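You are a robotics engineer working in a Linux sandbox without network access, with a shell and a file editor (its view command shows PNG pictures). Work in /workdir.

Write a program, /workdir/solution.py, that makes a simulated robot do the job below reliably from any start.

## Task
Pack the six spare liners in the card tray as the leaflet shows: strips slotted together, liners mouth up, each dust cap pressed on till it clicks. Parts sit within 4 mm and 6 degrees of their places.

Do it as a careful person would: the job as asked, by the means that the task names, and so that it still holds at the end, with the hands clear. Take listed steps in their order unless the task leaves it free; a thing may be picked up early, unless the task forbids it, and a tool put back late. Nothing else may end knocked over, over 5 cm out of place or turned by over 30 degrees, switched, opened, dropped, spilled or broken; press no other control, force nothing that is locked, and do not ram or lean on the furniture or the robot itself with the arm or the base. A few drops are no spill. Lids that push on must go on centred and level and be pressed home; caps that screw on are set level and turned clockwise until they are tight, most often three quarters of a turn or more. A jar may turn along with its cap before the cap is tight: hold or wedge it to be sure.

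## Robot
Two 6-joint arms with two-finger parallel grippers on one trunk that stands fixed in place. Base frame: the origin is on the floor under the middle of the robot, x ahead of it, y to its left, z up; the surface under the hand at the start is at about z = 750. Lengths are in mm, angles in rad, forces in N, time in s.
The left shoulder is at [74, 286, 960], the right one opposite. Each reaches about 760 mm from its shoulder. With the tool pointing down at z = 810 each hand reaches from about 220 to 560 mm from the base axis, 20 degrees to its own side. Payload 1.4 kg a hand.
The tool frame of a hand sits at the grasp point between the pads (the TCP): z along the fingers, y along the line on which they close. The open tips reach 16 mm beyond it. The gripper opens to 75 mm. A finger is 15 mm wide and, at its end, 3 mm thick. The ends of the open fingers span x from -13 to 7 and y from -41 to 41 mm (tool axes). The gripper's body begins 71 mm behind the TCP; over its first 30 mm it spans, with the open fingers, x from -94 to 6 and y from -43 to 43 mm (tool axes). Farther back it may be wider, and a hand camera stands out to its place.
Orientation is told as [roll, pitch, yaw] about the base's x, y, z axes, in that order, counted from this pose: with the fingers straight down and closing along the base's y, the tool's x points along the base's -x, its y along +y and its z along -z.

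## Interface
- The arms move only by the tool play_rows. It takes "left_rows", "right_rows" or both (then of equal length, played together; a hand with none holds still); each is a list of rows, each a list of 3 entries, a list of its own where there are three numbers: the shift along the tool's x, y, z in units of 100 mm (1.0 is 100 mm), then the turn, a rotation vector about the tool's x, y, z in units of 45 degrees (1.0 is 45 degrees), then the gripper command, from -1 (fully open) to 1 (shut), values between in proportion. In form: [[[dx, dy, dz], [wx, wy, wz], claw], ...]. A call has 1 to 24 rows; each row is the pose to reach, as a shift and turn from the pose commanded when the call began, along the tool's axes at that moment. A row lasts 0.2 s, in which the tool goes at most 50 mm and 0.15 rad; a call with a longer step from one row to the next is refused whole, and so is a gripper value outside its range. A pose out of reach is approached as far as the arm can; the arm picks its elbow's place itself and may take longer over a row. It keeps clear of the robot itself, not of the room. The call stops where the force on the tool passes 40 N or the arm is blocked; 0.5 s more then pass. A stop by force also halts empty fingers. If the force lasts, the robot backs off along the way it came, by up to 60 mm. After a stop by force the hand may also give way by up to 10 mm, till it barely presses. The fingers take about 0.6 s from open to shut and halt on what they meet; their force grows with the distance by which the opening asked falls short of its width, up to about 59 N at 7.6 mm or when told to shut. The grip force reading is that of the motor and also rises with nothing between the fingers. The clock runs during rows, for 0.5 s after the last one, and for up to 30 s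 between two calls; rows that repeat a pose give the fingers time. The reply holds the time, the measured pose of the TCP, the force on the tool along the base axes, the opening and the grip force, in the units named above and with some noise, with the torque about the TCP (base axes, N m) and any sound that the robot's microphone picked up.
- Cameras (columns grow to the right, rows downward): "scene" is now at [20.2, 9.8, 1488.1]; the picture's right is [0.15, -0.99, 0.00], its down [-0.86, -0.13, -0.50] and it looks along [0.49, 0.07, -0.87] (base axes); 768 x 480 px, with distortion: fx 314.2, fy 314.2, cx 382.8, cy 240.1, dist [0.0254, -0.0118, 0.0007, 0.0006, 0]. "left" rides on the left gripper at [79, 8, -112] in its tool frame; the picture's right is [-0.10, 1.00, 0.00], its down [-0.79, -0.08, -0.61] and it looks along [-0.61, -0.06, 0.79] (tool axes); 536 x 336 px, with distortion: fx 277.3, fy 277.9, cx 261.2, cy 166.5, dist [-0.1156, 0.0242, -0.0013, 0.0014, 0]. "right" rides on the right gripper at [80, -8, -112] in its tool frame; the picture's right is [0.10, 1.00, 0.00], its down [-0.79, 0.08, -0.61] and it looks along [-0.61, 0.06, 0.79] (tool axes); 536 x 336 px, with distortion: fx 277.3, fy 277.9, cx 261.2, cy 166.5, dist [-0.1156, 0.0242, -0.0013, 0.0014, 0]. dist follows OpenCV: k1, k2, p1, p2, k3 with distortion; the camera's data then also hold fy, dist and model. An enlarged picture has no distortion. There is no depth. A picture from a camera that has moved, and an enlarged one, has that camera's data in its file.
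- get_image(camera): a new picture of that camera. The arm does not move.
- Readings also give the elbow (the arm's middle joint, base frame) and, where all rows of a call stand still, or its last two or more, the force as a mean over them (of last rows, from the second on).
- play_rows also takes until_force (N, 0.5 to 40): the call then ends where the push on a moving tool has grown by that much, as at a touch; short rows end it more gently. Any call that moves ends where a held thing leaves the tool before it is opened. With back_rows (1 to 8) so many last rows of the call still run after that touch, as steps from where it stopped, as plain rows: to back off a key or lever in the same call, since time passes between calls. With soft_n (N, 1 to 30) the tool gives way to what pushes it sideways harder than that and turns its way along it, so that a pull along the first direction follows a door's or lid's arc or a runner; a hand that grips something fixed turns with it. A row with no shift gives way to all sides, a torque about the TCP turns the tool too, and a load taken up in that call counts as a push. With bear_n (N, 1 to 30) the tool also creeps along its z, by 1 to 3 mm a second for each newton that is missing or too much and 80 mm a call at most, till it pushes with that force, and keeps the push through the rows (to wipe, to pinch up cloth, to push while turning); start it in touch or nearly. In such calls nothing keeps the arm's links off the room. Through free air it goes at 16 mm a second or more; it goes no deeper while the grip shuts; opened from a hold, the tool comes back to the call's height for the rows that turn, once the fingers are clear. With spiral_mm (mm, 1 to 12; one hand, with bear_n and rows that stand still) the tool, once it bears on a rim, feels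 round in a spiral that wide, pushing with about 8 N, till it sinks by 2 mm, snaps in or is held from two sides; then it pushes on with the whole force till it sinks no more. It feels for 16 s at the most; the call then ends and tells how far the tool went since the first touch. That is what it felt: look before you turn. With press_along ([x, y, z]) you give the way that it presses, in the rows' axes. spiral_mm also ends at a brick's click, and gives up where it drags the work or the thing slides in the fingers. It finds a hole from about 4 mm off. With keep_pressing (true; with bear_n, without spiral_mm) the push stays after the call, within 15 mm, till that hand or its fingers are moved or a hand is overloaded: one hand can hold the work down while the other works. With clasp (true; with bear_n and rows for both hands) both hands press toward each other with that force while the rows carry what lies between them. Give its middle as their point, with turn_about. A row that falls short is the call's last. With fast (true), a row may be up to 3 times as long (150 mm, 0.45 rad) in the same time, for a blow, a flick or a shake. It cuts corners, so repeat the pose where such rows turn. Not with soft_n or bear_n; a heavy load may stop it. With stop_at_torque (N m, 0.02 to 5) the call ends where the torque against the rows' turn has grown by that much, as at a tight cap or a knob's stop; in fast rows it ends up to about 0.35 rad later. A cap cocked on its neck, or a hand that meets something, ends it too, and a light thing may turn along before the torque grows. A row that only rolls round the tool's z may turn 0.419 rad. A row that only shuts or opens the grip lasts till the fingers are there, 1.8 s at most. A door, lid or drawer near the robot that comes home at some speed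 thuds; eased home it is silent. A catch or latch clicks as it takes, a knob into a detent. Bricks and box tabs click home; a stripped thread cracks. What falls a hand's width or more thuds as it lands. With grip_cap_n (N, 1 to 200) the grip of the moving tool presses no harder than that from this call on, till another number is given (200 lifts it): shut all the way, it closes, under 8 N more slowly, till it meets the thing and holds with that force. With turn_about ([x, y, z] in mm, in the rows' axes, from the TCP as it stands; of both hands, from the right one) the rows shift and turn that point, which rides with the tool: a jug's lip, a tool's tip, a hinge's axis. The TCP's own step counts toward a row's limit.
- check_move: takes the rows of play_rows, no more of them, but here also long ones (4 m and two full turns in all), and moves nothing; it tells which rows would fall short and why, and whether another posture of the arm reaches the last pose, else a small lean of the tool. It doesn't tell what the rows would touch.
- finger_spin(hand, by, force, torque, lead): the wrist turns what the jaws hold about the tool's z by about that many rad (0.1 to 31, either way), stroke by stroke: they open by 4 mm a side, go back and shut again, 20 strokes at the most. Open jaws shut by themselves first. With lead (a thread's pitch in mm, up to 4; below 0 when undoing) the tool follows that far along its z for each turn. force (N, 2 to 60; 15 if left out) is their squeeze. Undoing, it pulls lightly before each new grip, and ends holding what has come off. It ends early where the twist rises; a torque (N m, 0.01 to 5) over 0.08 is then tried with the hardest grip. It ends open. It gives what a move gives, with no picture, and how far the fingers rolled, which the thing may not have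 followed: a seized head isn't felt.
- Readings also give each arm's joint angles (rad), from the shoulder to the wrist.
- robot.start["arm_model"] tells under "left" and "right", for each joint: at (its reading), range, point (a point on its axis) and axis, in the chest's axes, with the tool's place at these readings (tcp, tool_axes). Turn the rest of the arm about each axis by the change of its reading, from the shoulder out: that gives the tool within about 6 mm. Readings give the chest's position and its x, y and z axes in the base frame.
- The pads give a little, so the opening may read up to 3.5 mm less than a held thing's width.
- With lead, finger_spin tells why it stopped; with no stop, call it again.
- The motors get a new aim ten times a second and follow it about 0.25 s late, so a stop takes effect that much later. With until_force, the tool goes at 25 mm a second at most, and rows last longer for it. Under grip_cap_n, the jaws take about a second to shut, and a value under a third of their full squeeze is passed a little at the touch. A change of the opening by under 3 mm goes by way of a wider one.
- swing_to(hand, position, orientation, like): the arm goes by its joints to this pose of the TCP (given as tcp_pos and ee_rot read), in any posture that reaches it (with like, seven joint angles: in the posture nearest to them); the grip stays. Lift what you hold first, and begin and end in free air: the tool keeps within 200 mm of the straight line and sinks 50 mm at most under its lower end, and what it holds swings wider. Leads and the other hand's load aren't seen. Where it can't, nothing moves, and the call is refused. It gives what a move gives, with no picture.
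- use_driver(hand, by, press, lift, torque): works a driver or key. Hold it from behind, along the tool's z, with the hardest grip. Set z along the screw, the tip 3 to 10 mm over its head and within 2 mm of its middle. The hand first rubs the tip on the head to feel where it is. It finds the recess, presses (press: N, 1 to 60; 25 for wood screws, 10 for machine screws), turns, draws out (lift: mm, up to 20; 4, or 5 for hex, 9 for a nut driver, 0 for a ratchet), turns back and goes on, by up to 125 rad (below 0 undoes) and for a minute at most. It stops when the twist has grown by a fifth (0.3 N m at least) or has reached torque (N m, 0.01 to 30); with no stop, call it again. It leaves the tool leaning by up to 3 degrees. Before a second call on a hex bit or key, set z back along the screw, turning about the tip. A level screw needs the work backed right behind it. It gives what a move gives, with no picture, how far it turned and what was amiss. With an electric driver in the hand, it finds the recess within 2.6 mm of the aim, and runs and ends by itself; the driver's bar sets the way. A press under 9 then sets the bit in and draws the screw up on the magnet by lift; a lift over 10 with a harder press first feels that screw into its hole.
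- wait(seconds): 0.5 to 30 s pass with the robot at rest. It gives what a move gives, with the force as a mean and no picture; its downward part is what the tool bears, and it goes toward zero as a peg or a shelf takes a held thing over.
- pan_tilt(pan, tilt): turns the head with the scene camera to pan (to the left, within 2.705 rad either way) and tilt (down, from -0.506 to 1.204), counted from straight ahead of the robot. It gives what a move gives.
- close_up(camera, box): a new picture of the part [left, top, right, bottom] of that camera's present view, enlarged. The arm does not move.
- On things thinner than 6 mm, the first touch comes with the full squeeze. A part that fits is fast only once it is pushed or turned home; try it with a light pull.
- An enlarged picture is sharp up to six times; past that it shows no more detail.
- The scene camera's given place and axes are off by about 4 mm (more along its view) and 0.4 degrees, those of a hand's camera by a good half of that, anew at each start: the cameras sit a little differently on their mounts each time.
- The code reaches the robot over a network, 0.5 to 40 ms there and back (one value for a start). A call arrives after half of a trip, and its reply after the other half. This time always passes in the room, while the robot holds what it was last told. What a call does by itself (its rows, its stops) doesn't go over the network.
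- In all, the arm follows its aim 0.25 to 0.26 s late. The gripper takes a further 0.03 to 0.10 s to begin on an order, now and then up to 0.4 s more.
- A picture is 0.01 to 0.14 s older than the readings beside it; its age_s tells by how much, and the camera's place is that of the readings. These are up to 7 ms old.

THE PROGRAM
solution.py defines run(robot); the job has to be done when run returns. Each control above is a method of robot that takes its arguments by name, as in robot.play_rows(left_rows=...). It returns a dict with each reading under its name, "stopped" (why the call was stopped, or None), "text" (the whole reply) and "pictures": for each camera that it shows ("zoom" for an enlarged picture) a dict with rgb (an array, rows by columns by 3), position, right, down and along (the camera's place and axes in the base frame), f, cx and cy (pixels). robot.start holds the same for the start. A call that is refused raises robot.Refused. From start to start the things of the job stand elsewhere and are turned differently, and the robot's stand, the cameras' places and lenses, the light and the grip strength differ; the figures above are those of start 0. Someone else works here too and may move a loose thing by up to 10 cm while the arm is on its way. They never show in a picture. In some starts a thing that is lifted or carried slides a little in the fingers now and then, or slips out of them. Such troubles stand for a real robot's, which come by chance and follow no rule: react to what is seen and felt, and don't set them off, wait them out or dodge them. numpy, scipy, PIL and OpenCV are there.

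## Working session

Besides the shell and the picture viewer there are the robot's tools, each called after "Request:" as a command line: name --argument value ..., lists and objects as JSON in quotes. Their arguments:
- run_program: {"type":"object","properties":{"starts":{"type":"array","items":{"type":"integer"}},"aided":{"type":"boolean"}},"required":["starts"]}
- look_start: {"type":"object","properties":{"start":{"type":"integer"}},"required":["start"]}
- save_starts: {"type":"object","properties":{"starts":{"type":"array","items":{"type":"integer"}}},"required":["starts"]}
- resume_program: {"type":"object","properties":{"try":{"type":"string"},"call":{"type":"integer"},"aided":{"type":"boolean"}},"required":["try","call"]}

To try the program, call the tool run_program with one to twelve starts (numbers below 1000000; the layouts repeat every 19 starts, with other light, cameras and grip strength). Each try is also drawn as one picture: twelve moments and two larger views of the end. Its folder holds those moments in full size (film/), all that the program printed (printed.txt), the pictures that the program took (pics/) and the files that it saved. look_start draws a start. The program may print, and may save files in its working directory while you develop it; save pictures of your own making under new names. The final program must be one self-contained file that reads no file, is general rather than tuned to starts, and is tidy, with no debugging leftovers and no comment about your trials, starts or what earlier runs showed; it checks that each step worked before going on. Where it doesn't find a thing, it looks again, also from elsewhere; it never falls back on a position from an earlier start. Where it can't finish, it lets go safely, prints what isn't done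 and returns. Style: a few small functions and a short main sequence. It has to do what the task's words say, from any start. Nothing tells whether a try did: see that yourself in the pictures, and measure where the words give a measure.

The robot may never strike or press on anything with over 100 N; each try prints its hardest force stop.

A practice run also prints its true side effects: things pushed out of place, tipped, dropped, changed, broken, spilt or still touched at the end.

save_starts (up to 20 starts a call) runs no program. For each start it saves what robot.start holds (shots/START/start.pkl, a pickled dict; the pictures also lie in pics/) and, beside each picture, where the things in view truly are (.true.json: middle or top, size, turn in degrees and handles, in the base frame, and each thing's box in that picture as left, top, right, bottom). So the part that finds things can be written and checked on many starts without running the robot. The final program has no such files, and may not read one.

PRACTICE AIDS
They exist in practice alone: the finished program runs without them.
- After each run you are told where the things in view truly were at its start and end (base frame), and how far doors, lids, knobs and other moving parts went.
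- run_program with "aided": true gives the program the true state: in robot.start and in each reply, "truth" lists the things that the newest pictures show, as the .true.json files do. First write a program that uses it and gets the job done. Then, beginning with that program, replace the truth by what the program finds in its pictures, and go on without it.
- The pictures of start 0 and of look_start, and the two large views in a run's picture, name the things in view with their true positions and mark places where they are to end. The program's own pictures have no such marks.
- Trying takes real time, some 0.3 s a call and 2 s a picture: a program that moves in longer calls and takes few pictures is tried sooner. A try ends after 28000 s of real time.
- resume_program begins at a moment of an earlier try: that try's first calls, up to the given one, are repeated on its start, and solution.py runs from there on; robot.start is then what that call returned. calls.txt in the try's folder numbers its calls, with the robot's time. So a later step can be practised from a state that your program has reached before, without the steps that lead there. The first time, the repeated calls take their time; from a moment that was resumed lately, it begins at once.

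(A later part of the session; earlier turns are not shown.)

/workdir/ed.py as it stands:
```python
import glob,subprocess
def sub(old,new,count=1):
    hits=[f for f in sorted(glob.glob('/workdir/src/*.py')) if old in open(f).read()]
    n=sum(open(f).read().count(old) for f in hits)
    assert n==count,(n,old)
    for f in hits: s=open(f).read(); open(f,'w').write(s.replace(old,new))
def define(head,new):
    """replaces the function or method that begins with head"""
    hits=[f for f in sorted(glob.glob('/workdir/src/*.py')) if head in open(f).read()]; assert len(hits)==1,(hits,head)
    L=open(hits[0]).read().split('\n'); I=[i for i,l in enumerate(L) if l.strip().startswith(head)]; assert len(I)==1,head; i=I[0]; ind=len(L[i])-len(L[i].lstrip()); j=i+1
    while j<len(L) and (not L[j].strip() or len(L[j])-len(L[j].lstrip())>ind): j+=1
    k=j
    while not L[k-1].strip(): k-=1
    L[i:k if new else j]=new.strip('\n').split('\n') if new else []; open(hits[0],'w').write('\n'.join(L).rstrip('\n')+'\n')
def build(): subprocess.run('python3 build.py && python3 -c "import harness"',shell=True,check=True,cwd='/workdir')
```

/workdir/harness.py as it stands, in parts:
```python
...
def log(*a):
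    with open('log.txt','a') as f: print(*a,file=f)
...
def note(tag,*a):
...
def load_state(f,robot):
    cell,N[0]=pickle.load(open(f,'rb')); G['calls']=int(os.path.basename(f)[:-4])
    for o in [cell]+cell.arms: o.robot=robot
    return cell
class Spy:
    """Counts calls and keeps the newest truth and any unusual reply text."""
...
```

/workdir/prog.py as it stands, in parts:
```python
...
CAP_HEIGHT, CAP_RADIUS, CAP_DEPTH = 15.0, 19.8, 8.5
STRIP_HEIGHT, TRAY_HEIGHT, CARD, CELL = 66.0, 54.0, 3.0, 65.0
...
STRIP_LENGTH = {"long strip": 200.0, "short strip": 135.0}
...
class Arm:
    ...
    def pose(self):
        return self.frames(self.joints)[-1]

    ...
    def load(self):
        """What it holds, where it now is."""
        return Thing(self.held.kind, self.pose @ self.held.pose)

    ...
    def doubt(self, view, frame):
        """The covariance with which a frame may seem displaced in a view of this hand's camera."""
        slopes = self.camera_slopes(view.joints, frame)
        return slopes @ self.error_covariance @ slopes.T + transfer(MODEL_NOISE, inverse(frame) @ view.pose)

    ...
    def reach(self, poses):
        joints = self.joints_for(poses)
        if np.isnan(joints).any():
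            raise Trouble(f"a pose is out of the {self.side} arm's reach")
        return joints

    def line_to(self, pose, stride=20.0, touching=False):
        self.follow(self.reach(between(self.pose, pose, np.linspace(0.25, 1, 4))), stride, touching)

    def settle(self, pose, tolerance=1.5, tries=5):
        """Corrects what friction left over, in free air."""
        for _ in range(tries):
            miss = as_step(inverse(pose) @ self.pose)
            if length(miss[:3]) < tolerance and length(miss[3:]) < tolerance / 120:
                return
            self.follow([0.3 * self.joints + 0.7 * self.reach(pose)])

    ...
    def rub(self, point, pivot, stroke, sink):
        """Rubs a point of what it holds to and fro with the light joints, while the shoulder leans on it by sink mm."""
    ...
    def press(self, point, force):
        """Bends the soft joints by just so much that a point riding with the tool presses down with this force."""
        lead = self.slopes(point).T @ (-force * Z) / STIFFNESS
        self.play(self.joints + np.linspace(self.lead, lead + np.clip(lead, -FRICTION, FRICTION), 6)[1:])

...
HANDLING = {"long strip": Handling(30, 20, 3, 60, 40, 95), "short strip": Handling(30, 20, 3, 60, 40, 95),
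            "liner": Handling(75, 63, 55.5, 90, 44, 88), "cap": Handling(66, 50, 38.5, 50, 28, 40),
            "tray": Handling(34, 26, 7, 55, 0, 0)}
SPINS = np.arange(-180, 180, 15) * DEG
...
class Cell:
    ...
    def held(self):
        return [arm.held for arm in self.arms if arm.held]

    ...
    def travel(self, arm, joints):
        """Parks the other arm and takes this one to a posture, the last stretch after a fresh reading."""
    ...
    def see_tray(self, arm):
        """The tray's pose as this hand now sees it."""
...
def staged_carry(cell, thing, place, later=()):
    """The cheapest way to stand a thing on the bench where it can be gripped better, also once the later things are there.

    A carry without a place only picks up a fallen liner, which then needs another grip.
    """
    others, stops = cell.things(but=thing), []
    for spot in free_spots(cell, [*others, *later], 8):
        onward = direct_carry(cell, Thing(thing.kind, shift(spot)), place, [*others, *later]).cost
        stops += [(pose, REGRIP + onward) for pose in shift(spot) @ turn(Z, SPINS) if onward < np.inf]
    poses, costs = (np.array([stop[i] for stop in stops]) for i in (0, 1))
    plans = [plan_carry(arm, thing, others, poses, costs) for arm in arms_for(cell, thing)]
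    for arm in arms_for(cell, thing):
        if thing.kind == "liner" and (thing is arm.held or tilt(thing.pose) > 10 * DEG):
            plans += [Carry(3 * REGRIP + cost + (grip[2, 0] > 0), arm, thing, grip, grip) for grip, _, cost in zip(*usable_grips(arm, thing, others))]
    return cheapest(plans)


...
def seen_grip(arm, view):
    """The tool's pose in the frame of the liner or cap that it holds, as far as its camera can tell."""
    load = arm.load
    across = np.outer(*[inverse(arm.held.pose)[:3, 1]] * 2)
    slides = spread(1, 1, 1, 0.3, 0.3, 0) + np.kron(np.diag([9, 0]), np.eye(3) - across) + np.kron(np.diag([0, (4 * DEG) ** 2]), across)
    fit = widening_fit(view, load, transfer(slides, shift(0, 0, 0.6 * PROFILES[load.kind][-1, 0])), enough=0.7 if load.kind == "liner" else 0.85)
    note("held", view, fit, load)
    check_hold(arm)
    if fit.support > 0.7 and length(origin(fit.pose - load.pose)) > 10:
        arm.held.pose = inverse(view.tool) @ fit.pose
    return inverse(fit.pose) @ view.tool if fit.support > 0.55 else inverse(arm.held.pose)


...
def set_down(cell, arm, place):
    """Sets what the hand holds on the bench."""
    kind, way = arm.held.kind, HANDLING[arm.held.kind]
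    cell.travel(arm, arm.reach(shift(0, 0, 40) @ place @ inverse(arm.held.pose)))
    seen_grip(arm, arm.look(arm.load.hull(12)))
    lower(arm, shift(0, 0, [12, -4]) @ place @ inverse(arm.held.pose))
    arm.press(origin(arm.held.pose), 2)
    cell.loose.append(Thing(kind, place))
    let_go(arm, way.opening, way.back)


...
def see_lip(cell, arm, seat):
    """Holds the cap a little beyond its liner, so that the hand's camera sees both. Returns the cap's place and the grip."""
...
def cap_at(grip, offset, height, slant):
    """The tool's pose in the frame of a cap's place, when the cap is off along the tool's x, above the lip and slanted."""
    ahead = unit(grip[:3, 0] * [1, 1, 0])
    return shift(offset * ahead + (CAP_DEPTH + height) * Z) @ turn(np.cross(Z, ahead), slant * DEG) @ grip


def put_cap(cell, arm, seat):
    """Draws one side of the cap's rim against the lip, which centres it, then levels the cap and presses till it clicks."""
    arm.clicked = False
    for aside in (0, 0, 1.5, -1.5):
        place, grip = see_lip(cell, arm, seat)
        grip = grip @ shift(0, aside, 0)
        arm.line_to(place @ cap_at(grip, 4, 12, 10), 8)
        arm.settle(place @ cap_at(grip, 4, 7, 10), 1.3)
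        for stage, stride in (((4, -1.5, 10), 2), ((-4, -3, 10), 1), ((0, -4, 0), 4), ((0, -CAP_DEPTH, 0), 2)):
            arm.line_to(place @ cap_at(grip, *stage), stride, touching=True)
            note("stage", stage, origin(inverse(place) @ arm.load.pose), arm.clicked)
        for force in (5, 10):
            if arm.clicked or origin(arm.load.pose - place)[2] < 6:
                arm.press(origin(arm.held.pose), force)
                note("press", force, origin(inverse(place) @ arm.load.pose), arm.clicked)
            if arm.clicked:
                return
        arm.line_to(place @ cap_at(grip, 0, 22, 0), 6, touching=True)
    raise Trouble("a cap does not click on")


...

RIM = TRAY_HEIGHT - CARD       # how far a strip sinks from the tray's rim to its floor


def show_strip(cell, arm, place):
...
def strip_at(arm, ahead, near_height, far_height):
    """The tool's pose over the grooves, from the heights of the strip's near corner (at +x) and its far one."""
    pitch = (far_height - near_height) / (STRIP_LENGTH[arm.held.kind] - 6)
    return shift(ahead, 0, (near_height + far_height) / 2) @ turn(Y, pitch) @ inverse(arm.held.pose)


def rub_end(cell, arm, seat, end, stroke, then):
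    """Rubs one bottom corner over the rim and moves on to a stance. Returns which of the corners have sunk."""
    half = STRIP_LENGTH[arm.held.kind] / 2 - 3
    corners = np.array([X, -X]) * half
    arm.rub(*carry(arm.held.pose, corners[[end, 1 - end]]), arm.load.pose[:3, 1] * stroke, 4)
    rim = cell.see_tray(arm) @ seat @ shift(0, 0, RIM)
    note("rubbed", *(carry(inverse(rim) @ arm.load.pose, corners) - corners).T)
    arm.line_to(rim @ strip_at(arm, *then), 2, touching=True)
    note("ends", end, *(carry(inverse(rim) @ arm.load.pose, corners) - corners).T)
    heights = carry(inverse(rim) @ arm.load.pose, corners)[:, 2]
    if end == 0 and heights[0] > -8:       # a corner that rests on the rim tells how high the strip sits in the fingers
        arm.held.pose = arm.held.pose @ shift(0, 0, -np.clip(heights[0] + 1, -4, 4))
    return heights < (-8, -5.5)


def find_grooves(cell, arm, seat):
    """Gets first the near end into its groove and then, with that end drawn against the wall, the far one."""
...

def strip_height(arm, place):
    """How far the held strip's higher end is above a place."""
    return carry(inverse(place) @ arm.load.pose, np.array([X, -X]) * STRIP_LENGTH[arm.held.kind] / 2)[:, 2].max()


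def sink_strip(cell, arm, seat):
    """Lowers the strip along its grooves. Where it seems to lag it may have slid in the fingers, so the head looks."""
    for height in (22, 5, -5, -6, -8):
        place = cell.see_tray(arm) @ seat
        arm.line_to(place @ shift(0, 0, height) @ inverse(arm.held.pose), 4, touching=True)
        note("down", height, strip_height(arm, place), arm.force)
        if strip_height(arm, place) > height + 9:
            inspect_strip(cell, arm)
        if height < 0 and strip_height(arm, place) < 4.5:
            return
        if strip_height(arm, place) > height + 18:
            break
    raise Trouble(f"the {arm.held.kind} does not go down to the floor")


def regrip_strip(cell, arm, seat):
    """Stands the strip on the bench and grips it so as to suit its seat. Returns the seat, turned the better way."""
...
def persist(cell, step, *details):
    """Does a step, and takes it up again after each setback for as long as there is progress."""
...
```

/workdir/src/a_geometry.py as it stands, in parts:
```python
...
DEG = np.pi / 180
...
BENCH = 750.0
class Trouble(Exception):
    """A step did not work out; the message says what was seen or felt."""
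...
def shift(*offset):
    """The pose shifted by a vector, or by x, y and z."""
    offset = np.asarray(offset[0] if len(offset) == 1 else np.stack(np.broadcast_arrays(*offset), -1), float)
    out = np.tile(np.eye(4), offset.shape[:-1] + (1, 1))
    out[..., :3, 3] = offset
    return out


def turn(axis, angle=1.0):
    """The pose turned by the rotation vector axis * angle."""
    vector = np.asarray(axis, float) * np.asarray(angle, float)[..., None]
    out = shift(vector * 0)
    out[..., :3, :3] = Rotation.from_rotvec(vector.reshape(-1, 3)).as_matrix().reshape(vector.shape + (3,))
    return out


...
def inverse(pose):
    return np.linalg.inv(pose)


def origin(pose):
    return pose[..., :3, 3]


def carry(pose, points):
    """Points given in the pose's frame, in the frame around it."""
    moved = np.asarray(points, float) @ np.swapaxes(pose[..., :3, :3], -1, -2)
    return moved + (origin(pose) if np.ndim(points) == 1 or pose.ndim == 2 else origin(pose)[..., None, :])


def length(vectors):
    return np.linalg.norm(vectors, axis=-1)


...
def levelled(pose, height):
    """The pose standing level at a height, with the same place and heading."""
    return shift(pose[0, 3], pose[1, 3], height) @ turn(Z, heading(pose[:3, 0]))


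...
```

```bash
cd /workdir && sed -n 1,215p src/c_vision.py | sed -n '95,215p'; grep -n "def find_fixture" -A32 src/d_survey.py
```

```text
        v = np.clip(pixels[..., 1] + 0.5, 0, maps.shape[1] - 1).astype(int)
        bins = np.round(heading(normals) * EDGE_BINS / (2 * np.pi)).astype(int)
        opposite = bins + np.where(signed, 0, EDGE_BINS // 2)
        return np.minimum(maps[bins % EDGE_BINS, v, u], maps[opposite % EDGE_BINS, v, u]) / 4

    def edge_offsets(self, pixels, normals, signed, reach):
        """How far along each normal the edge truly lies, and whether there is one."""
        steps = np.arange(-reach - 0.5, reach + 0.6, 0.125)
        profile = sample(self.smooth, pixels[:, None] + steps[:, None] * normals[:, None])
        slope, steps = profile[:, 8:] - profile[:, :-8], steps[4:-4]
        strength = length(slope) * ((slope[..., 0] > 0) | ~signed[:, None]) / (profile.mean((1, 2)) + 30)[:, None]
        strength = cv2.GaussianBlur(strength, (0, 1), 3, borderType=cv2.BORDER_REPLICATE)
        peaks = strength[:, 1:-1] * (strength[:, 1:-1] >= np.maximum(strength[:, 2:], strength[:, :-2]))
        best = (peaks * np.exp(-(steps[1:-1] / reach) ** 2)).argmax(1)
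        return steps[1:-1][best], peaks[np.arange(len(best)), best] > 0.02


def sample(image, pixels):
    """The image's values at pixels; zero outside of it."""
    flat = np.clip(pixels, -9, 9999).reshape(-1, 2).astype(np.float32)
    padded = np.resize(flat, (len(flat) // 1000 + 1, 1000, 2))
    values = cv2.remap(image, padded, None, cv2.INTER_LINEAR).reshape((-1,) + image.shape[2:])
    return values[:len(flat)].reshape(np.shape(pixels)[:-1] + image.shape[2:])


# ---------------------------------------------------------------- fitting outlines to pictures

def spread(*sigmas):
    """The covariance of a pose from three sigmas in mm and three in degrees."""
    return np.diag((np.array(sigmas) * [1, 1, 1, DEG, DEG, DEG]) ** 2 + 1e-12)


def transfer(covariance, pose):
    """The covariance of a frame's nudges as nudges of a frame in which the first has this pose."""
    rotation = pose[:3, :3]
    adjoint = np.block([[rotation, np.cross(origin(pose), rotation.T).T], [0 * rotation, rotation]])
    return adjoint @ covariance @ adjoint.T


def visible_outline(view, thing, others=(), outline=None):
    edges = (outline or OUTLINES[thing.kind])(carry(inverse(thing.pose), view.eye))
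    points = carry(thing.pose, edges[:, :3])
    seen = view.shows(points)
    for other in others:
        if other.distance(view.eye) > 2:
            seen &= ~other.hides(view.eye, points, 1.5)
    if thing.kind in ("tray", "holder"):
        seen &= ~thing.hides(view.eye, points, -0.8)
    return edges[seen]


def drawn(view, pose, edges):
    """An outline's pixels, its normals toward the brighter side, and where that side is known."""
    pixels = view.project(carry(pose, edges[..., :3]))
    along, bright = (view.project(carry(pose, edges[..., :3] + 0.2 * edges[..., k:k + 3])) - pixels for k in (3, 6))
    normals = unit(along[..., ::-1] * [1, -1])
    return pixels, normals * np.where((normals * bright).sum(-1) < 0, -1, 1)[..., None], edges[..., 6:].any(-1)


def pixel_slopes(view, pose, points):
    """How the points' pixels move with each of the six nudges of the pose."""
    pixels = view.project(carry(pose @ nudge(np.vstack([np.zeros(6), np.eye(6) * 1e-4])), points))
    return (pixels[1:] - pixels[0]) * 1e4


def rough_fit(view, pose, edges, covariance):
    """Searches the poses that the covariance allows for the one whose outline lies nearest to edges."""
    random = np.random.default_rng(0)
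    root = np.linalg.cholesky(covariance)
    edges = edges[::len(edges) // 130 + 1]
    tries, width = random.normal(size=(3000, 6)), 1.0
    tries[0] = 0
    sway = np.median(length(length(np.tensordot(root.T, pixel_slopes(view, pose, edges[:, :3]), 1)).T))
    _, normals, signed = drawn(view, pose, edges)
    while True:
        limit = np.clip(0.4 * sway * width, 2.5, 12)
        pixels = view.project(carry(pose @ nudge(tries @ root.T), edges[:, :3]))
        cost = np.minimum(view.edge_gaps(pixels, normals, signed) / limit, 1).mean(1) + 0.003 * (tries ** 2).sum(1)
        best = tries[np.argsort(cost)[:30]]
        if sway * width < 1.5:
            return pose @ nudge(root @ best[0])
        width *= 0.6
        fresh = random.multivariate_normal(np.zeros(6), np.cov(best.T) / 2 + np.eye(6) * (0.1 * width) ** 2, 900)
        tries = np.vstack([best, np.repeat(best, 30, 0) + fresh])


class Fit:
    """A thing's pose from a picture, with its information matrix and the share of its outline that was found."""

    def __init__(self, view, thing, covariance, others=(), outline=None):
        self.pose, self.support, self.count, self.information = thing.pose, 0.0, 0, np.zeros((6, 6))
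        edges = visible_outline(view, thing, others, outline)
        if len(edges) >= 12:
            self.pose = rough_fit(view, thing.pose, edges, covariance)
            edges = visible_outline(view, Thing(thing.kind, self.pose), others, outline)
        if len(edges) >= 12:
            for reach in (4, 3, 2.5, 2, 2):
                self.refine(view, edges, thing.pose, np.linalg.inv(covariance), reach)

    def refine(self, view, edges, expected, prior, reach):
        pixels, normals, signed = drawn(view, self.pose, edges)
        offsets, found = view.edge_offsets(pixels, normals, signed, reach)
        slopes = (pixel_slopes(view, self.pose, edges[:, :3]) * normals).sum(-1).T
        drift, step = as_step(inverse(expected) @ self.pose), np.zeros(6)
        for _ in range(4):
            weights = found / (1 + ((offsets - slopes @ step) / (0.25 * reach)) ** 2)
            self.information = slopes.T @ (slopes * weights[:, None])
            step = np.linalg.solve(self.information + prior, slopes.T @ (weights * offsets) - prior @ drift)
        self.pose = self.pose @ nudge(step)
        self.count = int((found & (np.abs(offsets - slopes @ step) < 1.2)).sum())
        self.support = self.count / len(edges)


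def widening_fit(view, thing, covariance, others=(), outline=None, enough=0.9):
    """A fit that looks ever farther from the expected pose while much of the outline is missing."""
    fits = []
    for scale in (1, 2.2, 4.5):
        fits.append(Fit(view, thing, scale ** 2 * covariance, others, outline))
        if fits[-1].support > enough:
            break
    return fits[np.argmax([fit.support - 0.04 * i for i, fit in enumerate(fits)])]
59:def find_fixture(view, kind):
60-    """The best match for a large thing's outline among the places that have its colour."""
61-    colour, height, stances = FIXTURES[kind]
62-    points = bench_points(BENCH + height, 7.0)
63-    share = cv2.blur(sample(view.colour(colour), view.project(points)), (13, 13))
64-    places = points[share > 0.3 * share.max()] - Z * height
65-    matches = []
66-    for stance in stances:
67-        edges = OUTLINES[kind](carry(inverse(stance), view.eye - places.mean(0)))
68-        poses = shift(places) @ stance
69-        cost = np.minimum(view.edge_gaps(*drawn(view, poses, edges[::len(edges) // 60])), 9).mean(1)
70-        matches += [(cost[i], poses[i]) for i in np.argsort(cost)[:2]]
71-    matches.sort(key=lambda match: match[0])
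72-    best = max((Fit(view, Thing(kind, pose), FLAT) for _, pose in matches[:4]), key=lambda fit: fit.count)
73-    note("fixture", kind, best.support, best.count)
74-    if best.support < 0.4:
75-        raise Trouble(f"the {kind} is not in sight")
76-    best.pose[:3, 3] = view.on_plane(view.project(origin(best.pose)), BENCH)
77-    return Thing(kind, best.pose)
78-
79-
80-def find_caps(view, known):
81-    """The caps on the bench, also those that are partly hidden."""
82-    mask = view.colour("yellow") * (1 - view.covered([thing for thing in known if thing.kind in ("leaflet", "liner", "cap")], 1))
83-    yellow, caps = view.yellowness(), []
84-    for pixels in blobs(opened(mask, 5), 100)[:12]:
85-        places = view.on_plane(pixels, BENCH + 0.8 * CAP_HEIGHT)
86-        for _ in range(3):
87-            places = places[np.all([cap.distance(places) > 7 for cap in caps] + [within_reach(places)], 0)]
88-            if len(places) < 100:
89-                break
90-            outermost = places[length(places - places.mean(0)).argmax()]
91-            guess = levelled(shift(places[length(places - outermost) < 48].mean(0)), BENCH)
```

```bash
cd /workdir && grep -n -m3 SETBACK runs/036_start12/log.txt; awk '/SETBACK/{n++} n==1' runs/036_start12/log.txt | ./lg 130 | head -40; cat > t.py <<'E'
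import pickle,glob,sys
from prog import *
last=None
for f in sorted(glob.glob('runs/036_start12/k/*.pkl'))[55:85]:
    d=pickle.load(open(f,'rb'))
    s=[(t['name'][:5],t['centre'],t['tilt'],t['yaw']) for t in d['truth'] if 'strip' in t['name'] or 'tray' in t['name']]
    s=[x for x in s if x[0]!='strip']
    print(f.split('/')[-1][:9],str(s).replace("'",'').replace(',',''))
E
python3 t.py | cut -c1-200 | head -32
```

```text
105:SETBACK #204 t398 the short strip does not go down to the floor @ put_strip sink_strip
129:SETBACK #237 t455 the short strip does not go down to the floor @ put_strip sink_strip
133:SETBACK #249 t468 there is no room to rest the short strip @ put_strip regrip_strip regrip rest_on_bench
SETBACK #204 t398 the short strip does not go down to the floor @ put_strip sink_strip
  [058_headtray] [0.8 -1.8 -0.1 0 0.1 0.2] 1.00 273 err[-7.8 2.4 -0.1] tilt 0/0
PLAN #208 t405 right short strip 0.02 [44 0 37] tilt160 -> [443 -7 753] pitch [179.2 19.6]
  [059_tray] [-3 0.3 1.4 0.1 0.1 -0.1] 0.92 152 err[-8.7 -0.6 1.4] tilt 0/0
  [060_far_strip] [0.9 0.6 -2.9 0.2 -0.1 0] 0.97 148 err[-6.4 2.8 0.9] tilt 1/0
  [061_tray] [0.6 -0.5 1.5 0.2 0.2 0] 0.99 155 err[-8 0 1.5] tilt 0/0
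  [062_tray] [0.1 1 0.5 0.3 0.5 0] 1.00 160 err[-8.9 0.4 0.5] tilt 1/0
rubbed [-0.5 -0.1] [0.5 0.7] [-2 7.7]
ends 0 [-0.8 -0.2] [-0.6 -0.2] [-12.6 0.4]
  [063_tray] [0.1 0.8 0.5 0.3 0.4 0] 0.99 154 err[-8.6 1.6 0.5] tilt 1/0
rubbed [-2.7 -2] [0.4 0.9] [-13.9 -0.3]
ends 1 [-1.1 -0.9] [-0.7 -1] [-8.2 -1.3]
  [064_tray] [-0.3 -1.1 -0.1 0.4 0.4 -0.3] 1.00 168 err[-7.5 0 -0.1] tilt 1/0
  [065_tray] [0.8 1 0.6 0.2 0.5 0.5] 0.95 166 err[-8.4 1.1 0.6] tilt 1/0
rubbed [1.9 2.6] [-0.8 -1.2] [-16.2 -2.6]
ends 1 [2.8 3] [-0.4 -0.1] [-12.3 -6.3]
  [066_tray] [-0.4 -0.6 0.3 0.5 0.4 -0.3] 1.00 162 err[-7.9 -0.5 0.3] tilt 1/0
down 22 34.66 [-3.8 -2 1.6]
  [067_tray] [0.5 -2.4 -0.1 0.3 0.5 0.2] 0.99 149 err[-7.5 -0.4 -0.1] tilt 1/0
  [068_far_strip] [0 0 0 0 0 0] 0.00 0 err[-9.7 3.2 5.2] tilt 1/5
  [069_tray] [0 0 -0.1 0.3 0.4 0] 0.99 154 err[-7.5 -0.4 -0.1] tilt 1/0
down 5 29.25 [-4.1 -2.8 6.3]
  [070_tray] [0.7 0 -1 0.4 0.5 0.3] 0.99 146 err[-7.3 -0.7 -1] tilt 1/0
  [071_far_strip] [0 0 0 0 0 0] 0.00 0 err[-9.7 3.4 4.9] tilt 1/4
056_tray. [(brown [456.0 23.0 777.0] 0 78.0) (long  [456.0 23.0 787.0] 0 -102.0) (short [463.0 55.0 787.0] 0 168.0) (short [450.0 -8.0 787.0] 0 168.0)]
057_far_s [(brown [456.0 23.0 777.0] 0 78.0) (long  [456.0 23.0 787.0] 0 -102.0) (short [463.0 55.0 787.0] 0 168.0) (short [450.0 -8.0 787.0] 0 168.0)]
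058_headt [(brown [457.0 23.0 777.0] 0 79.0) (long  [457.0 23.0 787.0] 0 -101.0) (short [463.0 55.0 787.0] 0 169.0) (short [452.0 -7.0 863.0] 0 169.0)]
059_tray. [(brown [457.0 23.0 777.0] 0 79.0) (long  [457.0 23.0 787.0] 0 -101.0) (short [463.0 55.0 787.0] 0 169.0) (short [448.0 -7.0 892.0] 0 129.0)]
060_far_s [(brown [457.0 23.0 777.0] 0 79.0) (long  [457.0 23.0 787.0] 0 -101.0) (short [463.0 55.0 787.0] 0 169.0) (short [448.0 -7.0 892.0] 0 129.0)]
061_tray. [(brown [457.0 23.0 777.0] 0 79.0) (long  [457.0 23.0 787.0] 0 -101.0) (short [463.0 55.0 787.0] 0 169.0) (short [451.0 -11.0 865.0] 5 169.0)]
062_tray. [(brown [457.0 23.0 777.0] 0 79.0) (long  [456.0 22.0 787.0] 0 -101.0) (short [463.0 54.0 787.0] 1 169.0) (short [450.0 -10.0 835.0] 9 169.0)]
063_tray. [(brown [456.0 22.0 777.0] 0 79.0) (long  [456.0 22.0 787.0] 0 -101.0) (short [462.0 54.0 787.0] 0 169.0) (short [451.0 -10.0 825.0] 10 168.0)]
064_tray. [(brown [456.0 23.0 777.0] 0 79.0) (long  [456.0 23.0 787.0] 0 -102.0) (short [462.0 55.0 787.0] 1 169.0) (short [450.0 -8.0 828.0] 8 169.0)]
065_tray. [(brown [456.0 23.0 777.0] 0 79.0) (long  [456.0 23.0 787.0] 0 -101.0) (short [462.0 54.0 787.0] 0 169.0) (short [447.0 -8.0 823.0] 10 169.0)]
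066_tray. [(brown [456.0 24.0 777.0] 0 79.0) (long  [456.0 24.0 787.0] 0 -101.0) (short [462.0 56.0 787.0] 1 169.0) (short [447.0 -7.0 823.0] 7 169.0)]
067_tray. [(brown [458.0 24.0 777.0] 0 79.0) (long  [458.0 25.0 787.0] 0 -101.0) (short [463.0 56.0 787.0] 0 169.0) (short [450.0 -7.0 816.0] 5 169.0)]
068_far_s [(brown [458.0 24.0 777.0] 0 79.0) (long  [458.0 25.0 787.0] 0 -101.0) (short [463.0 56.0 787.0] 0 169.0) (short [450.0 -7.0 815.0] 5 169.0)]
069_tray. [(brown [458.0 24.0 777.0] 0 79.0) (long  [458.0 25.0 787.0] 0 -101.0) (short [463.0 56.0 787.0] 0 169.0) (short [450.0 -7.0 815.0] 5 169.0)]
070_tray. [(brown [458.0 25.0 777.0] 0 79.0) (long  [458.0 25.0 787.0] 0 -101.0) (short [464.0 57.0 787.0] 0 169.0) (short [451.0 -7.0 811.0] 4 169.0)]
071_far_s [(brown [458.0 25.0 777.0] 0 79.0) (long  [458.0 25.0 787.0] 0 -101.0) (short [464.0 57.0 787.0] 0 169.0) (short [451.0 -7.0 811.0] 4 169.0)]
072_headt [(brown [451.0 18.0 847.0] 3 79.0) (long  [452.0 18.0 857.0] 3 -101.0) (short [458.0 50.0 855.0] 3 169.0) (short [445.0 -13.0 882.0] 3 169.0)]
073_headt [(brown [397.0 -365.0 987.0] 7 71.0) (long  [396.0 -365.0 997.0] 7 -109.0) (short [407.0 -334.0 997.0] 7 161.0) (short [382.0 -395.0 1021.0] 11 161.0)]
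074_headt [(brown [397.0 -365.0 987.0] 7 71.0) (long  [396.0 -365.0 997.0] 7 -109.0) (short [406.0 -334.0 997.0] 7 161.0) (short [381.0 -395.0 1021.0] 11 161.0)]
075_headt [(brown [393.0 -366.0 986.0] 6 71.0) (long  [392.0 -366.0 996.0] 6 -109.0) (short [402.0 -335.0 995.0] 6 161.0) (short [378.0 -396.0 1020.0] 10 161.0)]
076_headt [(brown [393.0 -366.0 985.0] 6 71.0) (long  [392.0 -366.0 995.0] 6 -109.0) (short [402.0 -335.0 995.0] 6 161.0) (short [378.0 -396.0 1020.0] 10 161.0)]
077_headt [(brown [393.0 -366.0 985.0] 6 71.0) (long  [392.0 -366.0 995.0] 6 -109.0) (short [402.0 -335.0 995.0] 6 161.0) (short [378.0 -396.0 1020.0] 10 161.0)]
078_headt [(brown [394.0 -366.0 985.0] 6 71.0) (long  [393.0 -366.0 995.0] 6 -109.0) (short [403.0 -335.0 995.0] 6 161.0) (short [378.0 -396.0 1021.0] 10 161.0)]
079_headt [(brown [398.0 -367.0 986.0] 6 71.0) (long  [397.0 -368.0 996.0] 6 -109.0) (short [407.0 -336.0 996.0] 6 161.0) (short [382.0 -397.0 1022.0] 11 161.0)]
```

```bash
cd /workdir && cp -r src bak/src_036 && cat > t.py <<'E'
from ed import *
define("def rub_end(", '''
def rub_end(cell, arm, seat, end, stroke, then):
    """Rubs one bottom corner over the rim and moves on to a stance, deeper if in doubt. Returns which corners have sunk."""
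    corners = np.array([X, -X]) * (STRIP_LENGTH[arm.held.kind] / 2 - 3)
    arm.rub(*carry(arm.held.pose, corners[[end, 1 - end]]), arm.load.pose[:3, 1] * stroke, 4)
    rim = cell.see_tray(arm) @ seat @ shift(0, 0, RIM)
    for deeper in (0, 7):
        arm.line_to(rim @ strip_at(arm, *(then - deeper * np.eye(3)[1 + end])), 2, touching=True)
        note("ends", end, *(carry(inverse(rim) @ arm.load.pose, corners) - corners).T)
        heights = carry(inverse(rim) @ arm.load.pose, corners)[:, 2]
        if not -SUNK < heights[end] < -3:
            break
    if end == 0 and heights[0] > -SUNK:       # a corner that rests on the rim tells how high the strip sits in the fingers
        arm.held.pose = arm.held.pose @ shift(0, 0, -np.clip(heights[0] + 1, -3, 4))
    return heights < -SUNK
''')
sub('''RIM = TRAY_HEIGHT - CARD       # how far a strip sinks from the tray's rim to its floor
''','''RIM = TRAY_HEIGHT - CARD       # how far a strip sinks from the tray's rim to its floor
SUNK = 7.5                     # a corner this far below the rim is in its groove
''')
define("def strip_height(", '''
def strip_height(arm, place):
    """How far the held strip is above a place, beneath the fingers."""
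    return carry(inverse(place) @ arm.load.pose, origin(inverse(arm.held.pose)) * X)[2]
''')
define("def sink_strip(", '''
def sink_strip(cell, arm, seat):
    """Lowers the strip along its grooves. It jams there unless it is level, so where it lags the hand rocks it."""
    for pitch in np.array([0, -6, 6, -11, 11]) * DEG:
        for height in (22, 5, -6):
            place, grip = cell.see_tray(arm) @ seat, inverse(arm.held.pose)
            pivot = shift(origin(grip) * X + 25 * Z)
            if strip_height(arm, place) > height + 10:
                arm.line_to(place @ shift(0, 0, height) @ pivot @ turn(Y, pitch) @ inverse(pivot) @ grip, 4, touching=True)
                note("down", height, strip_height(arm, place), pitch / DEG, arm.force)
            if strip_height(arm, place) > height + 13:
                break
        else:
            return arm.press(origin(arm.held.pose), 4)
    raise Trouble(f"the {arm.held.kind} does not go down to the floor")
''')
# caps
define("def put_cap(", '''
def hook_cap(arm, place, grip):
    """Dips one side of the cap's rim outside the lip. Returns the place, lowered by as much as the arm lags."""
    arm.line_to(place @ cap_at(grip, 4, 12, 10), 8)
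    arm.settle(place @ cap_at(grip, 4, 7, 10), 1.3)
    hooked, lag = place @ cap_at(grip, 4, -1.5, 10), 0.0
    for _ in range(3):
        arm.line_to(shift(0, 0, -lag) @ hooked, 2, touching=True)
        note("hook", origin(inverse(place) @ arm.pose @ inverse(grip)), origin(inverse(place) @ hooked @ inverse(grip)))
        if origin(arm.pose - hooked)[2] < 1:
            break
        lag += min(origin(arm.pose - hooked)[2], 2.5)
    return shift(0, 0, -lag) @ place


def put_cap(cell, arm, seat):
    """Draws one side of the cap's rim against the lip, which centres it, then levels the cap and presses till it clicks."""
    arm.clicked = False
    for aside in (0, 0, 1.5, -1.5):
        place, grip = see_lip(cell, arm, seat)
        grip = grip @ shift(0, aside, 0)
        aim = hook_cap(arm, place, grip)
        for stage, stride in (((-4, -3, 10), 1), ((0, -4, 0), 4), ((0, -CAP_DEPTH, 0), 2)):
            arm.line_to(aim @ cap_at(grip, *stage), stride, touching=True)
            note("stage", stage, origin(inverse(place) @ arm.pose @ inverse(grip)), arm.clicked)
        for force in (5, 10):
            if arm.clicked or origin(arm.pose @ inverse(grip) - place)[2] < 6:
                arm.press(origin(inverse(grip)), force)
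                note("press", force, origin(inverse(place) @ arm.pose @ inverse(grip)), arm.clicked)
            if arm.clicked:
                return
        arm.line_to(place @ cap_at(grip, 0, 22, 0), 6, touching=True)
    raise Trouble("a cap does not click on")
''')
sub('''    if fit.support > 0.7 and length(origin(fit.pose - load.pose)) > 10:''','''    if fit.support > 0.7 and length(origin(fit.pose - load.pose)) > (10 if load.kind == "liner" else 3):''')
sub('''shift(spot) @ turn(Z, SPINS) if onward''','''shift(spot + 5 * Z) @ turn(Z, SPINS) if onward''')
sub('''    kind, way = arm.held.kind, HANDLING[arm.held.kind]
    cell.travel(arm, arm.reach(shift(0, 0, 40)''','''    kind, way, place = arm.held.kind, HANDLING[arm.held.kind], levelled(place, BENCH)
    cell.travel(arm, arm.reach(shift(0, 0, 40)''')
sub('''if best.support < 0.4:''','''if best.support < (0.55 if kind == "tray" else 0.4):''')
build()
E
python3 t.py; grep -n "def levelled" -A5 src/a_geometry.py; grep STATE runs/036_start12/log.txt; cat plan_test.py | head -60
cat > solution.py <<'E'
import sys; sys.path.insert(0,'/workdir')
from harness import *
def run(robot):
    robot=Spy(robot); cell=load_state('/workdir/runs/036_start2/s/551.pkl',robot)
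    try: persist(cell,pack,"cap")
    except Exception: log(traceback.format_exc())
E
```

```text
89:def levelled(pose, height):
90-    """The pose standing level at a height, with the same place and heading."""
91-    return shift(pose[0, 3], pose[1, 3], height) @ turn(Z, heading(pose[:3, 0]))
92-
93-
94-def grid(*ranges):
STATE 101 217.0
STATE 153 317.5
"""runs the whole job's planning offline: motions are replaced by their intended effects"""
from dev import *
from harness import truth_things
from multiprocessing import Pool
import os,types,traceback
KN=dict(zip([0,1,2,3,4,5,6,7,8,9,10,11,12,14,15,17,18],pickle.load(open('v/known.pkl','rb'))))
BEAR={(2,375):-173,(5,630):4,(7,624):-48,(10,550):-75,(10,432):-91,(11,638):2,(12,700):0,(15,301):180,(17,504):88,(18,357):172}
def make(s):
    cell=Cell(types.SimpleNamespace(start=pickle.load(open(f'shots/{s}/start.pkl','rb'))))
    T=[t for t in layout(s) if truth_things([t])]; things=truth_things(T)
    for t,th in zip(T,things):
        if t['tilt']>8: th.pose=resting(*t['centre'][:2],BEAR[s,t['centre'][0]]*DEG,t['tilt']*DEG)
    cell.tray=[t for t in things if t.kind=='tray'][0]; cell.loose=[t for t in things if t is not cell.tray]; cell.tray_home=cell.tray.pose
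    S=sorted([t for t in things if 'strip' in t.kind],key=lambda t:-t.pose[0,3]); cell.holder=Thing('holder',S[1].pose@shift(0,0,-6)); cell.fixed+=[cell.holder]
    for k in KN.get(s,[0,0])[2:4]: k.pose[2,3]=BENCH; cell.fixed.append(k)
    for a in cell.arms: a.joints=a.parked.copy()
    cell.head=types.SimpleNamespace(eye=np.array([15,10,1492.])); cell.bench=pickle.load(open('v/bench.pkl','rb'))[s]
    return cell
def pit(T): return round(np.arccos(-.99999*T[2,2])/DEG)
O=[]
def xy(p): return '%.0f,%.0f'%tuple(origin(p)[:2])
def go(cell,arm,pose):
    o=cell.arms[arm is cell.arms[0]]
    if np.abs(o.joints-o.parked).max()>.15: plan_route(o,o.parked,cell.things()); o.joints=o.parked
    q=arm.reach(pose); plan_route(arm,q,cell.things()); arm.joints=q
def f_pick(cell,p):
    w=HANDLING[p.thing.kind]; O.append(f'{p.arm.side[0]}{p.cost:.1f}/{pit(p.holding)}'+(f's{abs(np.arcsin(p.closing[2,1]))/DEG:.0f}a{p.closing[0,3]:.0f}q{p.arm.joints_for(p.thing.pose@p.closing)[2]:.1f}' if 'strip' in p.thing.kind else '')+('f' if tilt(p.thing.pose)>.2 else ''))
    p.arm.width=OPEN; go(cell,p.arm,p.thing.pose@p.closing@shift(0,0,-w.back))
    cell.loose.remove(p.thing); p.arm.held=Thing(p.thing.kind,inverse(p.holding)); p.arm.width=w.width; p.arm.joints=p.arm.reach(shift(0,0,w.lift)@p.thing.pose@p.closing)
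def f_down(cell,arm,place):
    O[-1]+=f'>{arm.held.kind[0]}{"L" if tilt(place)>1 else ""}{xy(place)}'; T=place@inverse(arm.held.pose); go(cell,arm,shift(0,0,40)@T); cell.loose.append(Thing(arm.held.kind,place)); arm.joints=arm.reach(T); f_let(arm,75,HANDLING[arm.held.kind].back)
def f_let(arm,o,back): arm.held=None; arm.width=o; arm.joints=arm.reach(arm.pose@shift(0,0,-back))
def f_put(cell,arm,seat):
    T=cell.tray.pose@seat@inverse(arm.held.pose); go(cell,arm,shift(0,0,HANDLING[arm.held.kind].drop)@T); arm.joints=arm.reach(T)
def f_move(cell,p):
    if p.arm: O.append(f'{p.thing.kind.upper()}{p.arm.side[0]}{p.cost:.1f}[{xy(p.place-p.thing.pose)}]'); p.thing.pose=p.place
prog.pick_up,prog.set_down,prog.let_go,prog.drag_tray,prog.slide_cap,prog.note=f_pick,f_down,f_let,f_move,f_move,lambda *a:a[0]=='REGRIP' and O.append(f'REGRIP{a[1][:2].round()}{a[2]:.1f}{a[3].round()}')
Cell.study=lambda *a:0
def f_travel(cell,arm,q): go(cell,arm,arm.frames(q)[-1])
def f_line(arm,pose,*a,**k): arm.joints=arm.reach(between(arm.pose,pose,np.linspace(.25,1,4)))[-1]
Cell.travel=f_travel; Arm.line_to=Arm.settle=f_line; Arm.grip=lambda *a:0; prog.shut_on=lambda *a:np.eye(4)
for k in PROFILES: PUT[k]=f_put
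prog.inspect_strip=lambda *a:True
prog.find_grooves=lambda *a:0
prog.sink_strip=f_put
def job(cell):
    t0=time.process_time(); O.clear()
    try:
        clear_tray(cell); draw_tray_near(cell)
        for k in list(SEATS)[:int(os.environ.get('N',4))]:
            if k=='liner': O.append('|'); uncover_caps(cell)
            O.append('|'); pack(cell,k)
    except Trouble as e: O.append(f'TROUBLE {e} @'+' '.join(f.name for f in traceback.extract_tb(e.__traceback__)[1:]))
    return ' '.join(O)+f' {time.process_time()-t0:.0f}s'
def one(s): return f'{s}: '+job(make(s))
if __name__=='__main__':
    with Pool(2) as p:
        for r in p.imap(one,[int(a) for a in sys.argv[1:]] or range(19)): print(r,flush=True)
```

Request:
resume_program --try "036_start2" --call 551 --aided true

```text
start 2: the program ran to its end; ended at 1345 s after 110 calls; force stops 0; side effects: none; picture: runs/037_start2/film.png
truly, at the start (base frame, mm): brown card tray middle [544.0, 88.0, 777.0], turned -100.0 degrees; long card strip middle [610.0, -170.0, 789.0], turned -90.0 degrees; short card strip middle [520.0, -170.0, 789.0], turned -90.0 degrees; short card strip middle [565.0, -170.0, 789.0], turned -90.0 degrees; spare glass liner middle [337.0, 311.0, 812.0], turned -23.0 degrees; spare glass liner middle [633.0, 370.0, 813.0], turned -150.0 degrees; spare glass liner middle [368.0, 141.0, 812.0], turned -41.0 degrees; spare glass liner middle [532.0, 546.0, 813.0], turned 129.0 degrees; spare glass liner middle [367.0, 413.0, 812.0], turned -169.0 degrees; spare glass liner middle [375.0, 225.0, 778.0], turned -84.0 degrees; yellow dust cap middle [352.0, 0.0, 758.0], turned -156.0 degrees; yellow dust cap middle [368.0, -231.0, 758.0], turned 160.0 degrees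; yellow dust cap middle [363.0, -74.0, 758.0], turned -167.0 degrees; yellow dust cap middle [506.0, -284.0, 758.0], turned -28.0 degrees; yellow dust cap middle [688.0, -217.0, 758.0], turned -164.0 degrees; yellow dust cap middle [305.0, -152.0, 758.0], turned 83.0 degrees
truly, at the end (base frame, mm): brown card tray middle [524.0, 86.0, 777.0], turned -102.0 degrees; long card strip middle [523.0, 86.0, 787.0], turned -102.0 degrees; short card strip middle [530.0, 118.0, 787.0], turned 168.0 degrees; short card strip middle [517.0, 54.0, 787.0], turned 168.0 degrees; spare glass liner middle [490.0, 96.0, 816.0], turned -33.0 degrees; spare glass liner middle [542.0, 16.0, 816.0], turned 154.0 degrees; spare glass liner middle [566.0, 146.0, 816.0], turned -83.0 degrees; spare glass liner middle [553.0, 83.0, 816.0], turned 30.0 degrees; spare glass liner middle [480.0, 30.0, 816.0], turned 54.0 degrees; spare glass liner middle [503.0, 159.0, 816.0], turned -70.0 degrees; yellow dust cap middle [503.0, 159.0, 877.0], turned -32.0 degrees; yellow dust cap middle [490.0, 96.0, 877.0], turned -152.0 degrees; yellow dust cap middle [553.0, 83.0, 877.0], turned -178.0 degrees; yellow dust cap middle [480.0, 30.0, 877.0], turned 7.0 degrees; yellow dust cap middle [542.0, 16.0, 877.0], turned -160.0 degrees; yellow dust cap middle [566.0, 146.0, 877.0], turned 177.0 degrees
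Setback: a cap does not click on.
```

```bash
cd /workdir && cat runs/037_start2/log.txt | ./lg 110 | head -75
```

```text
PLAN #551 t0 right cap 0.72 [694 -207 750] -> [547 23 870] pitch [40 40]
  [096_see] [-5.1 -0.8 2 0 -0.3 0] 0.88 60 err[0.9 8.9 1.5] tilt 0/0
gripped 37.50 [-1.1 0.5 -0.5]
lifted 37.50 [-3.1 -1.4 -11.8] [0.1 0.5 -2.4]
lifted 37.50 [-0.4 0.9 -7.6] [1.8 0.3 -1.8]
  [097_lip] [0.6 0.3 2.9 -0.1 0 0] 0.76 55 err[5.2 9.2 2.4] tilt 0/0
  [098_held] [-4.3 -1 1.2 0.1 -1.7 0] 0.69 84 err[-0.4 1.8 4.7] tilt 2/1
hook [-1.4 -1.3 15] [-4 -0.5 7]
hook [-2 -0.9 11.6] [-4 -0.5 7]
hook [-2.1 -1.6 11.6] [-4 -0.5 7]
stage (-4, -3, 10) [7.1 -1.2 11.4] False
stage (0, -4, 0) [6 -2.5 10.7] False
stage (0, -8.5, 0) [7.2 -1.9 10.9] False
  [099_lip] [0.7 0.1 3.1 -0.2 0 0] 0.78 56 err[5.5 9.2 2.6] tilt 0/0
  [100_held] [-4 -0.9 1.1 0.2 -1.6 0] 0.65 80 err[0.4 2.5 3.9] tilt 2/1
hook [-3.2 -1.4 12.8] [-4 -0.5 7]
hook [-2.6 -0.6 11.6] [-4 -0.5 7]
hook [-2.1 -1.5 11.5] [-4 -0.5 7]
stage (-4, -3, 10) [9.6 -2.1 11.6] False
stage (0, -4, 0) [6.5 -3.4 10.6] False
stage (0, -8.5, 0) [9.5 -3.2 10.5] False
  [101_lip] [0.5 0.6 2.7 -0.1 0.1 0] 0.78 56 err[4.1 9.4 2.2] tilt 0/0
  [102_held] [-4.3 -1.1 1.2 0.2 -1.7 0] 0.69 85 err[-0.2 2.3 3.7] tilt 2/1
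hook [-2.9 -1.8 12.9] [-4 -0.5 7]
hook [-0.9 -0.6 12.1] [-4 -0.5 7]
hook [-0.4 -0.2 11.6] [-4 -0.5 7]
stage (-4, -3, 10) [8.8 -1.7 12.2] False
stage (0, -4, 0) [5.8 -3.7 11] False
stage (0, -8.5, 0) [6.9 -4.2 10.9] False
  [103_lip] [1.2 -0.3 2.2 -0.4 0.1 0] 0.79 57 err[5 9.6 1.7] tilt 0/0
  [104_held] [-3.5 -1 0.4 0 -0.4 0] 0.61 76 err[0.6 3 3.5] tilt 1/1
hook [-1.8 -2.1 12.1] [-4 -0.5 7]
hook [0.2 -1.5 11.7] [-4 -0.5 7]
hook [0.5 -2.9 11.5] [-4 -0.5 7]
stage (-4, -3, 10) [7.8 -2.5 11.4] False
stage (0, -4, 0) [5.2 -3.2 10.7] False
stage (0, -8.5, 0) [6.1 -3 10.2] False
SETBACK #614 t1257 a cap does not click on @ put_cap
  [105_headtray] [0.2 -0.3 0 -0.2 -0.1 0] 0.98 179 err[5.3 7.7 0] tilt 0/0
PLAN #616 t1258 right cap 0.00 [7 0 18] tilt140 -> [548 24 870] pitch [179.2 40.1]
  [106_lip] [-3.9 -0.6 4 -0.2 1 0] 0.82 59 err[1.8 8.1 3.5] tilt 1/0
  [107_held] [4.6 0.5 -1.2 0.1 -0.4 0] 0.86 111 err[4.6 9 1.7] tilt 0/0
hook [-3 -0.3 11.2] [-4 -0.5 7]
hook [-3.3 0.5 10.5] [-4 -0.5 7]
hook [-2.7 -0.6 10] [-4 -0.5 7]
stage (-4, -3, 10) [3.4 0.3 3.5] False
stage (0, -4, 0) [2.2 -0.1 4.5] False
stage (0, -8.5, 0) [3 0.6 3.2] False
   ! 629 heard: snap
press 5 [0.7 -0.6 -2.7] True
DONE cap err[-13.4 4.6 -42] tilt 0/0
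STATE 632 1291.9
PLAN #632 t1292 right cap 0.17 [513 -276 750] -> [484 36 870] pitch [25 25]
  [108_see] [-1.2 0.1 0.7 -0.1 0 0] 0.73 49 err[5.7 8.5 0.2] tilt 0/0
gripped 38.40 [-0.8 -0.5 1.4]
lifted 38.40 [-2.4 0 -3.9] [-0.2 -0.4 -1.9]
  [109_lip] [1.5 3.3 4.4 0 -0.3 0] 0.79 57 err[5 7.7 3.9] tilt 0/0
  [110_held] [1.1 0 1.9 0 -0.6 0] 0.98 120 err[5.4 8.5 3] tilt 2/1
hook [-1.8 -1 11.7] [-4 -0.5 7]
hook [-1.6 -0.1 9.8] [-4 -0.5 7]
hook [-0.1 -0.8 7.6] [-4 -0.5 7]
stage (-4, -3, 10) [4.6 0.1 6] False
stage (0, -4, 0) [3 -0.5 4.3] False
   ! 657 heard: snap
stage (0, -8.5, 0) [2 -0.3 -1.9] True
press 5 [1.5 -2 -2.9] True
DONE cap err[-7.2 -3.7 -47] tilt 0/1
STATE 661 1344.9
```

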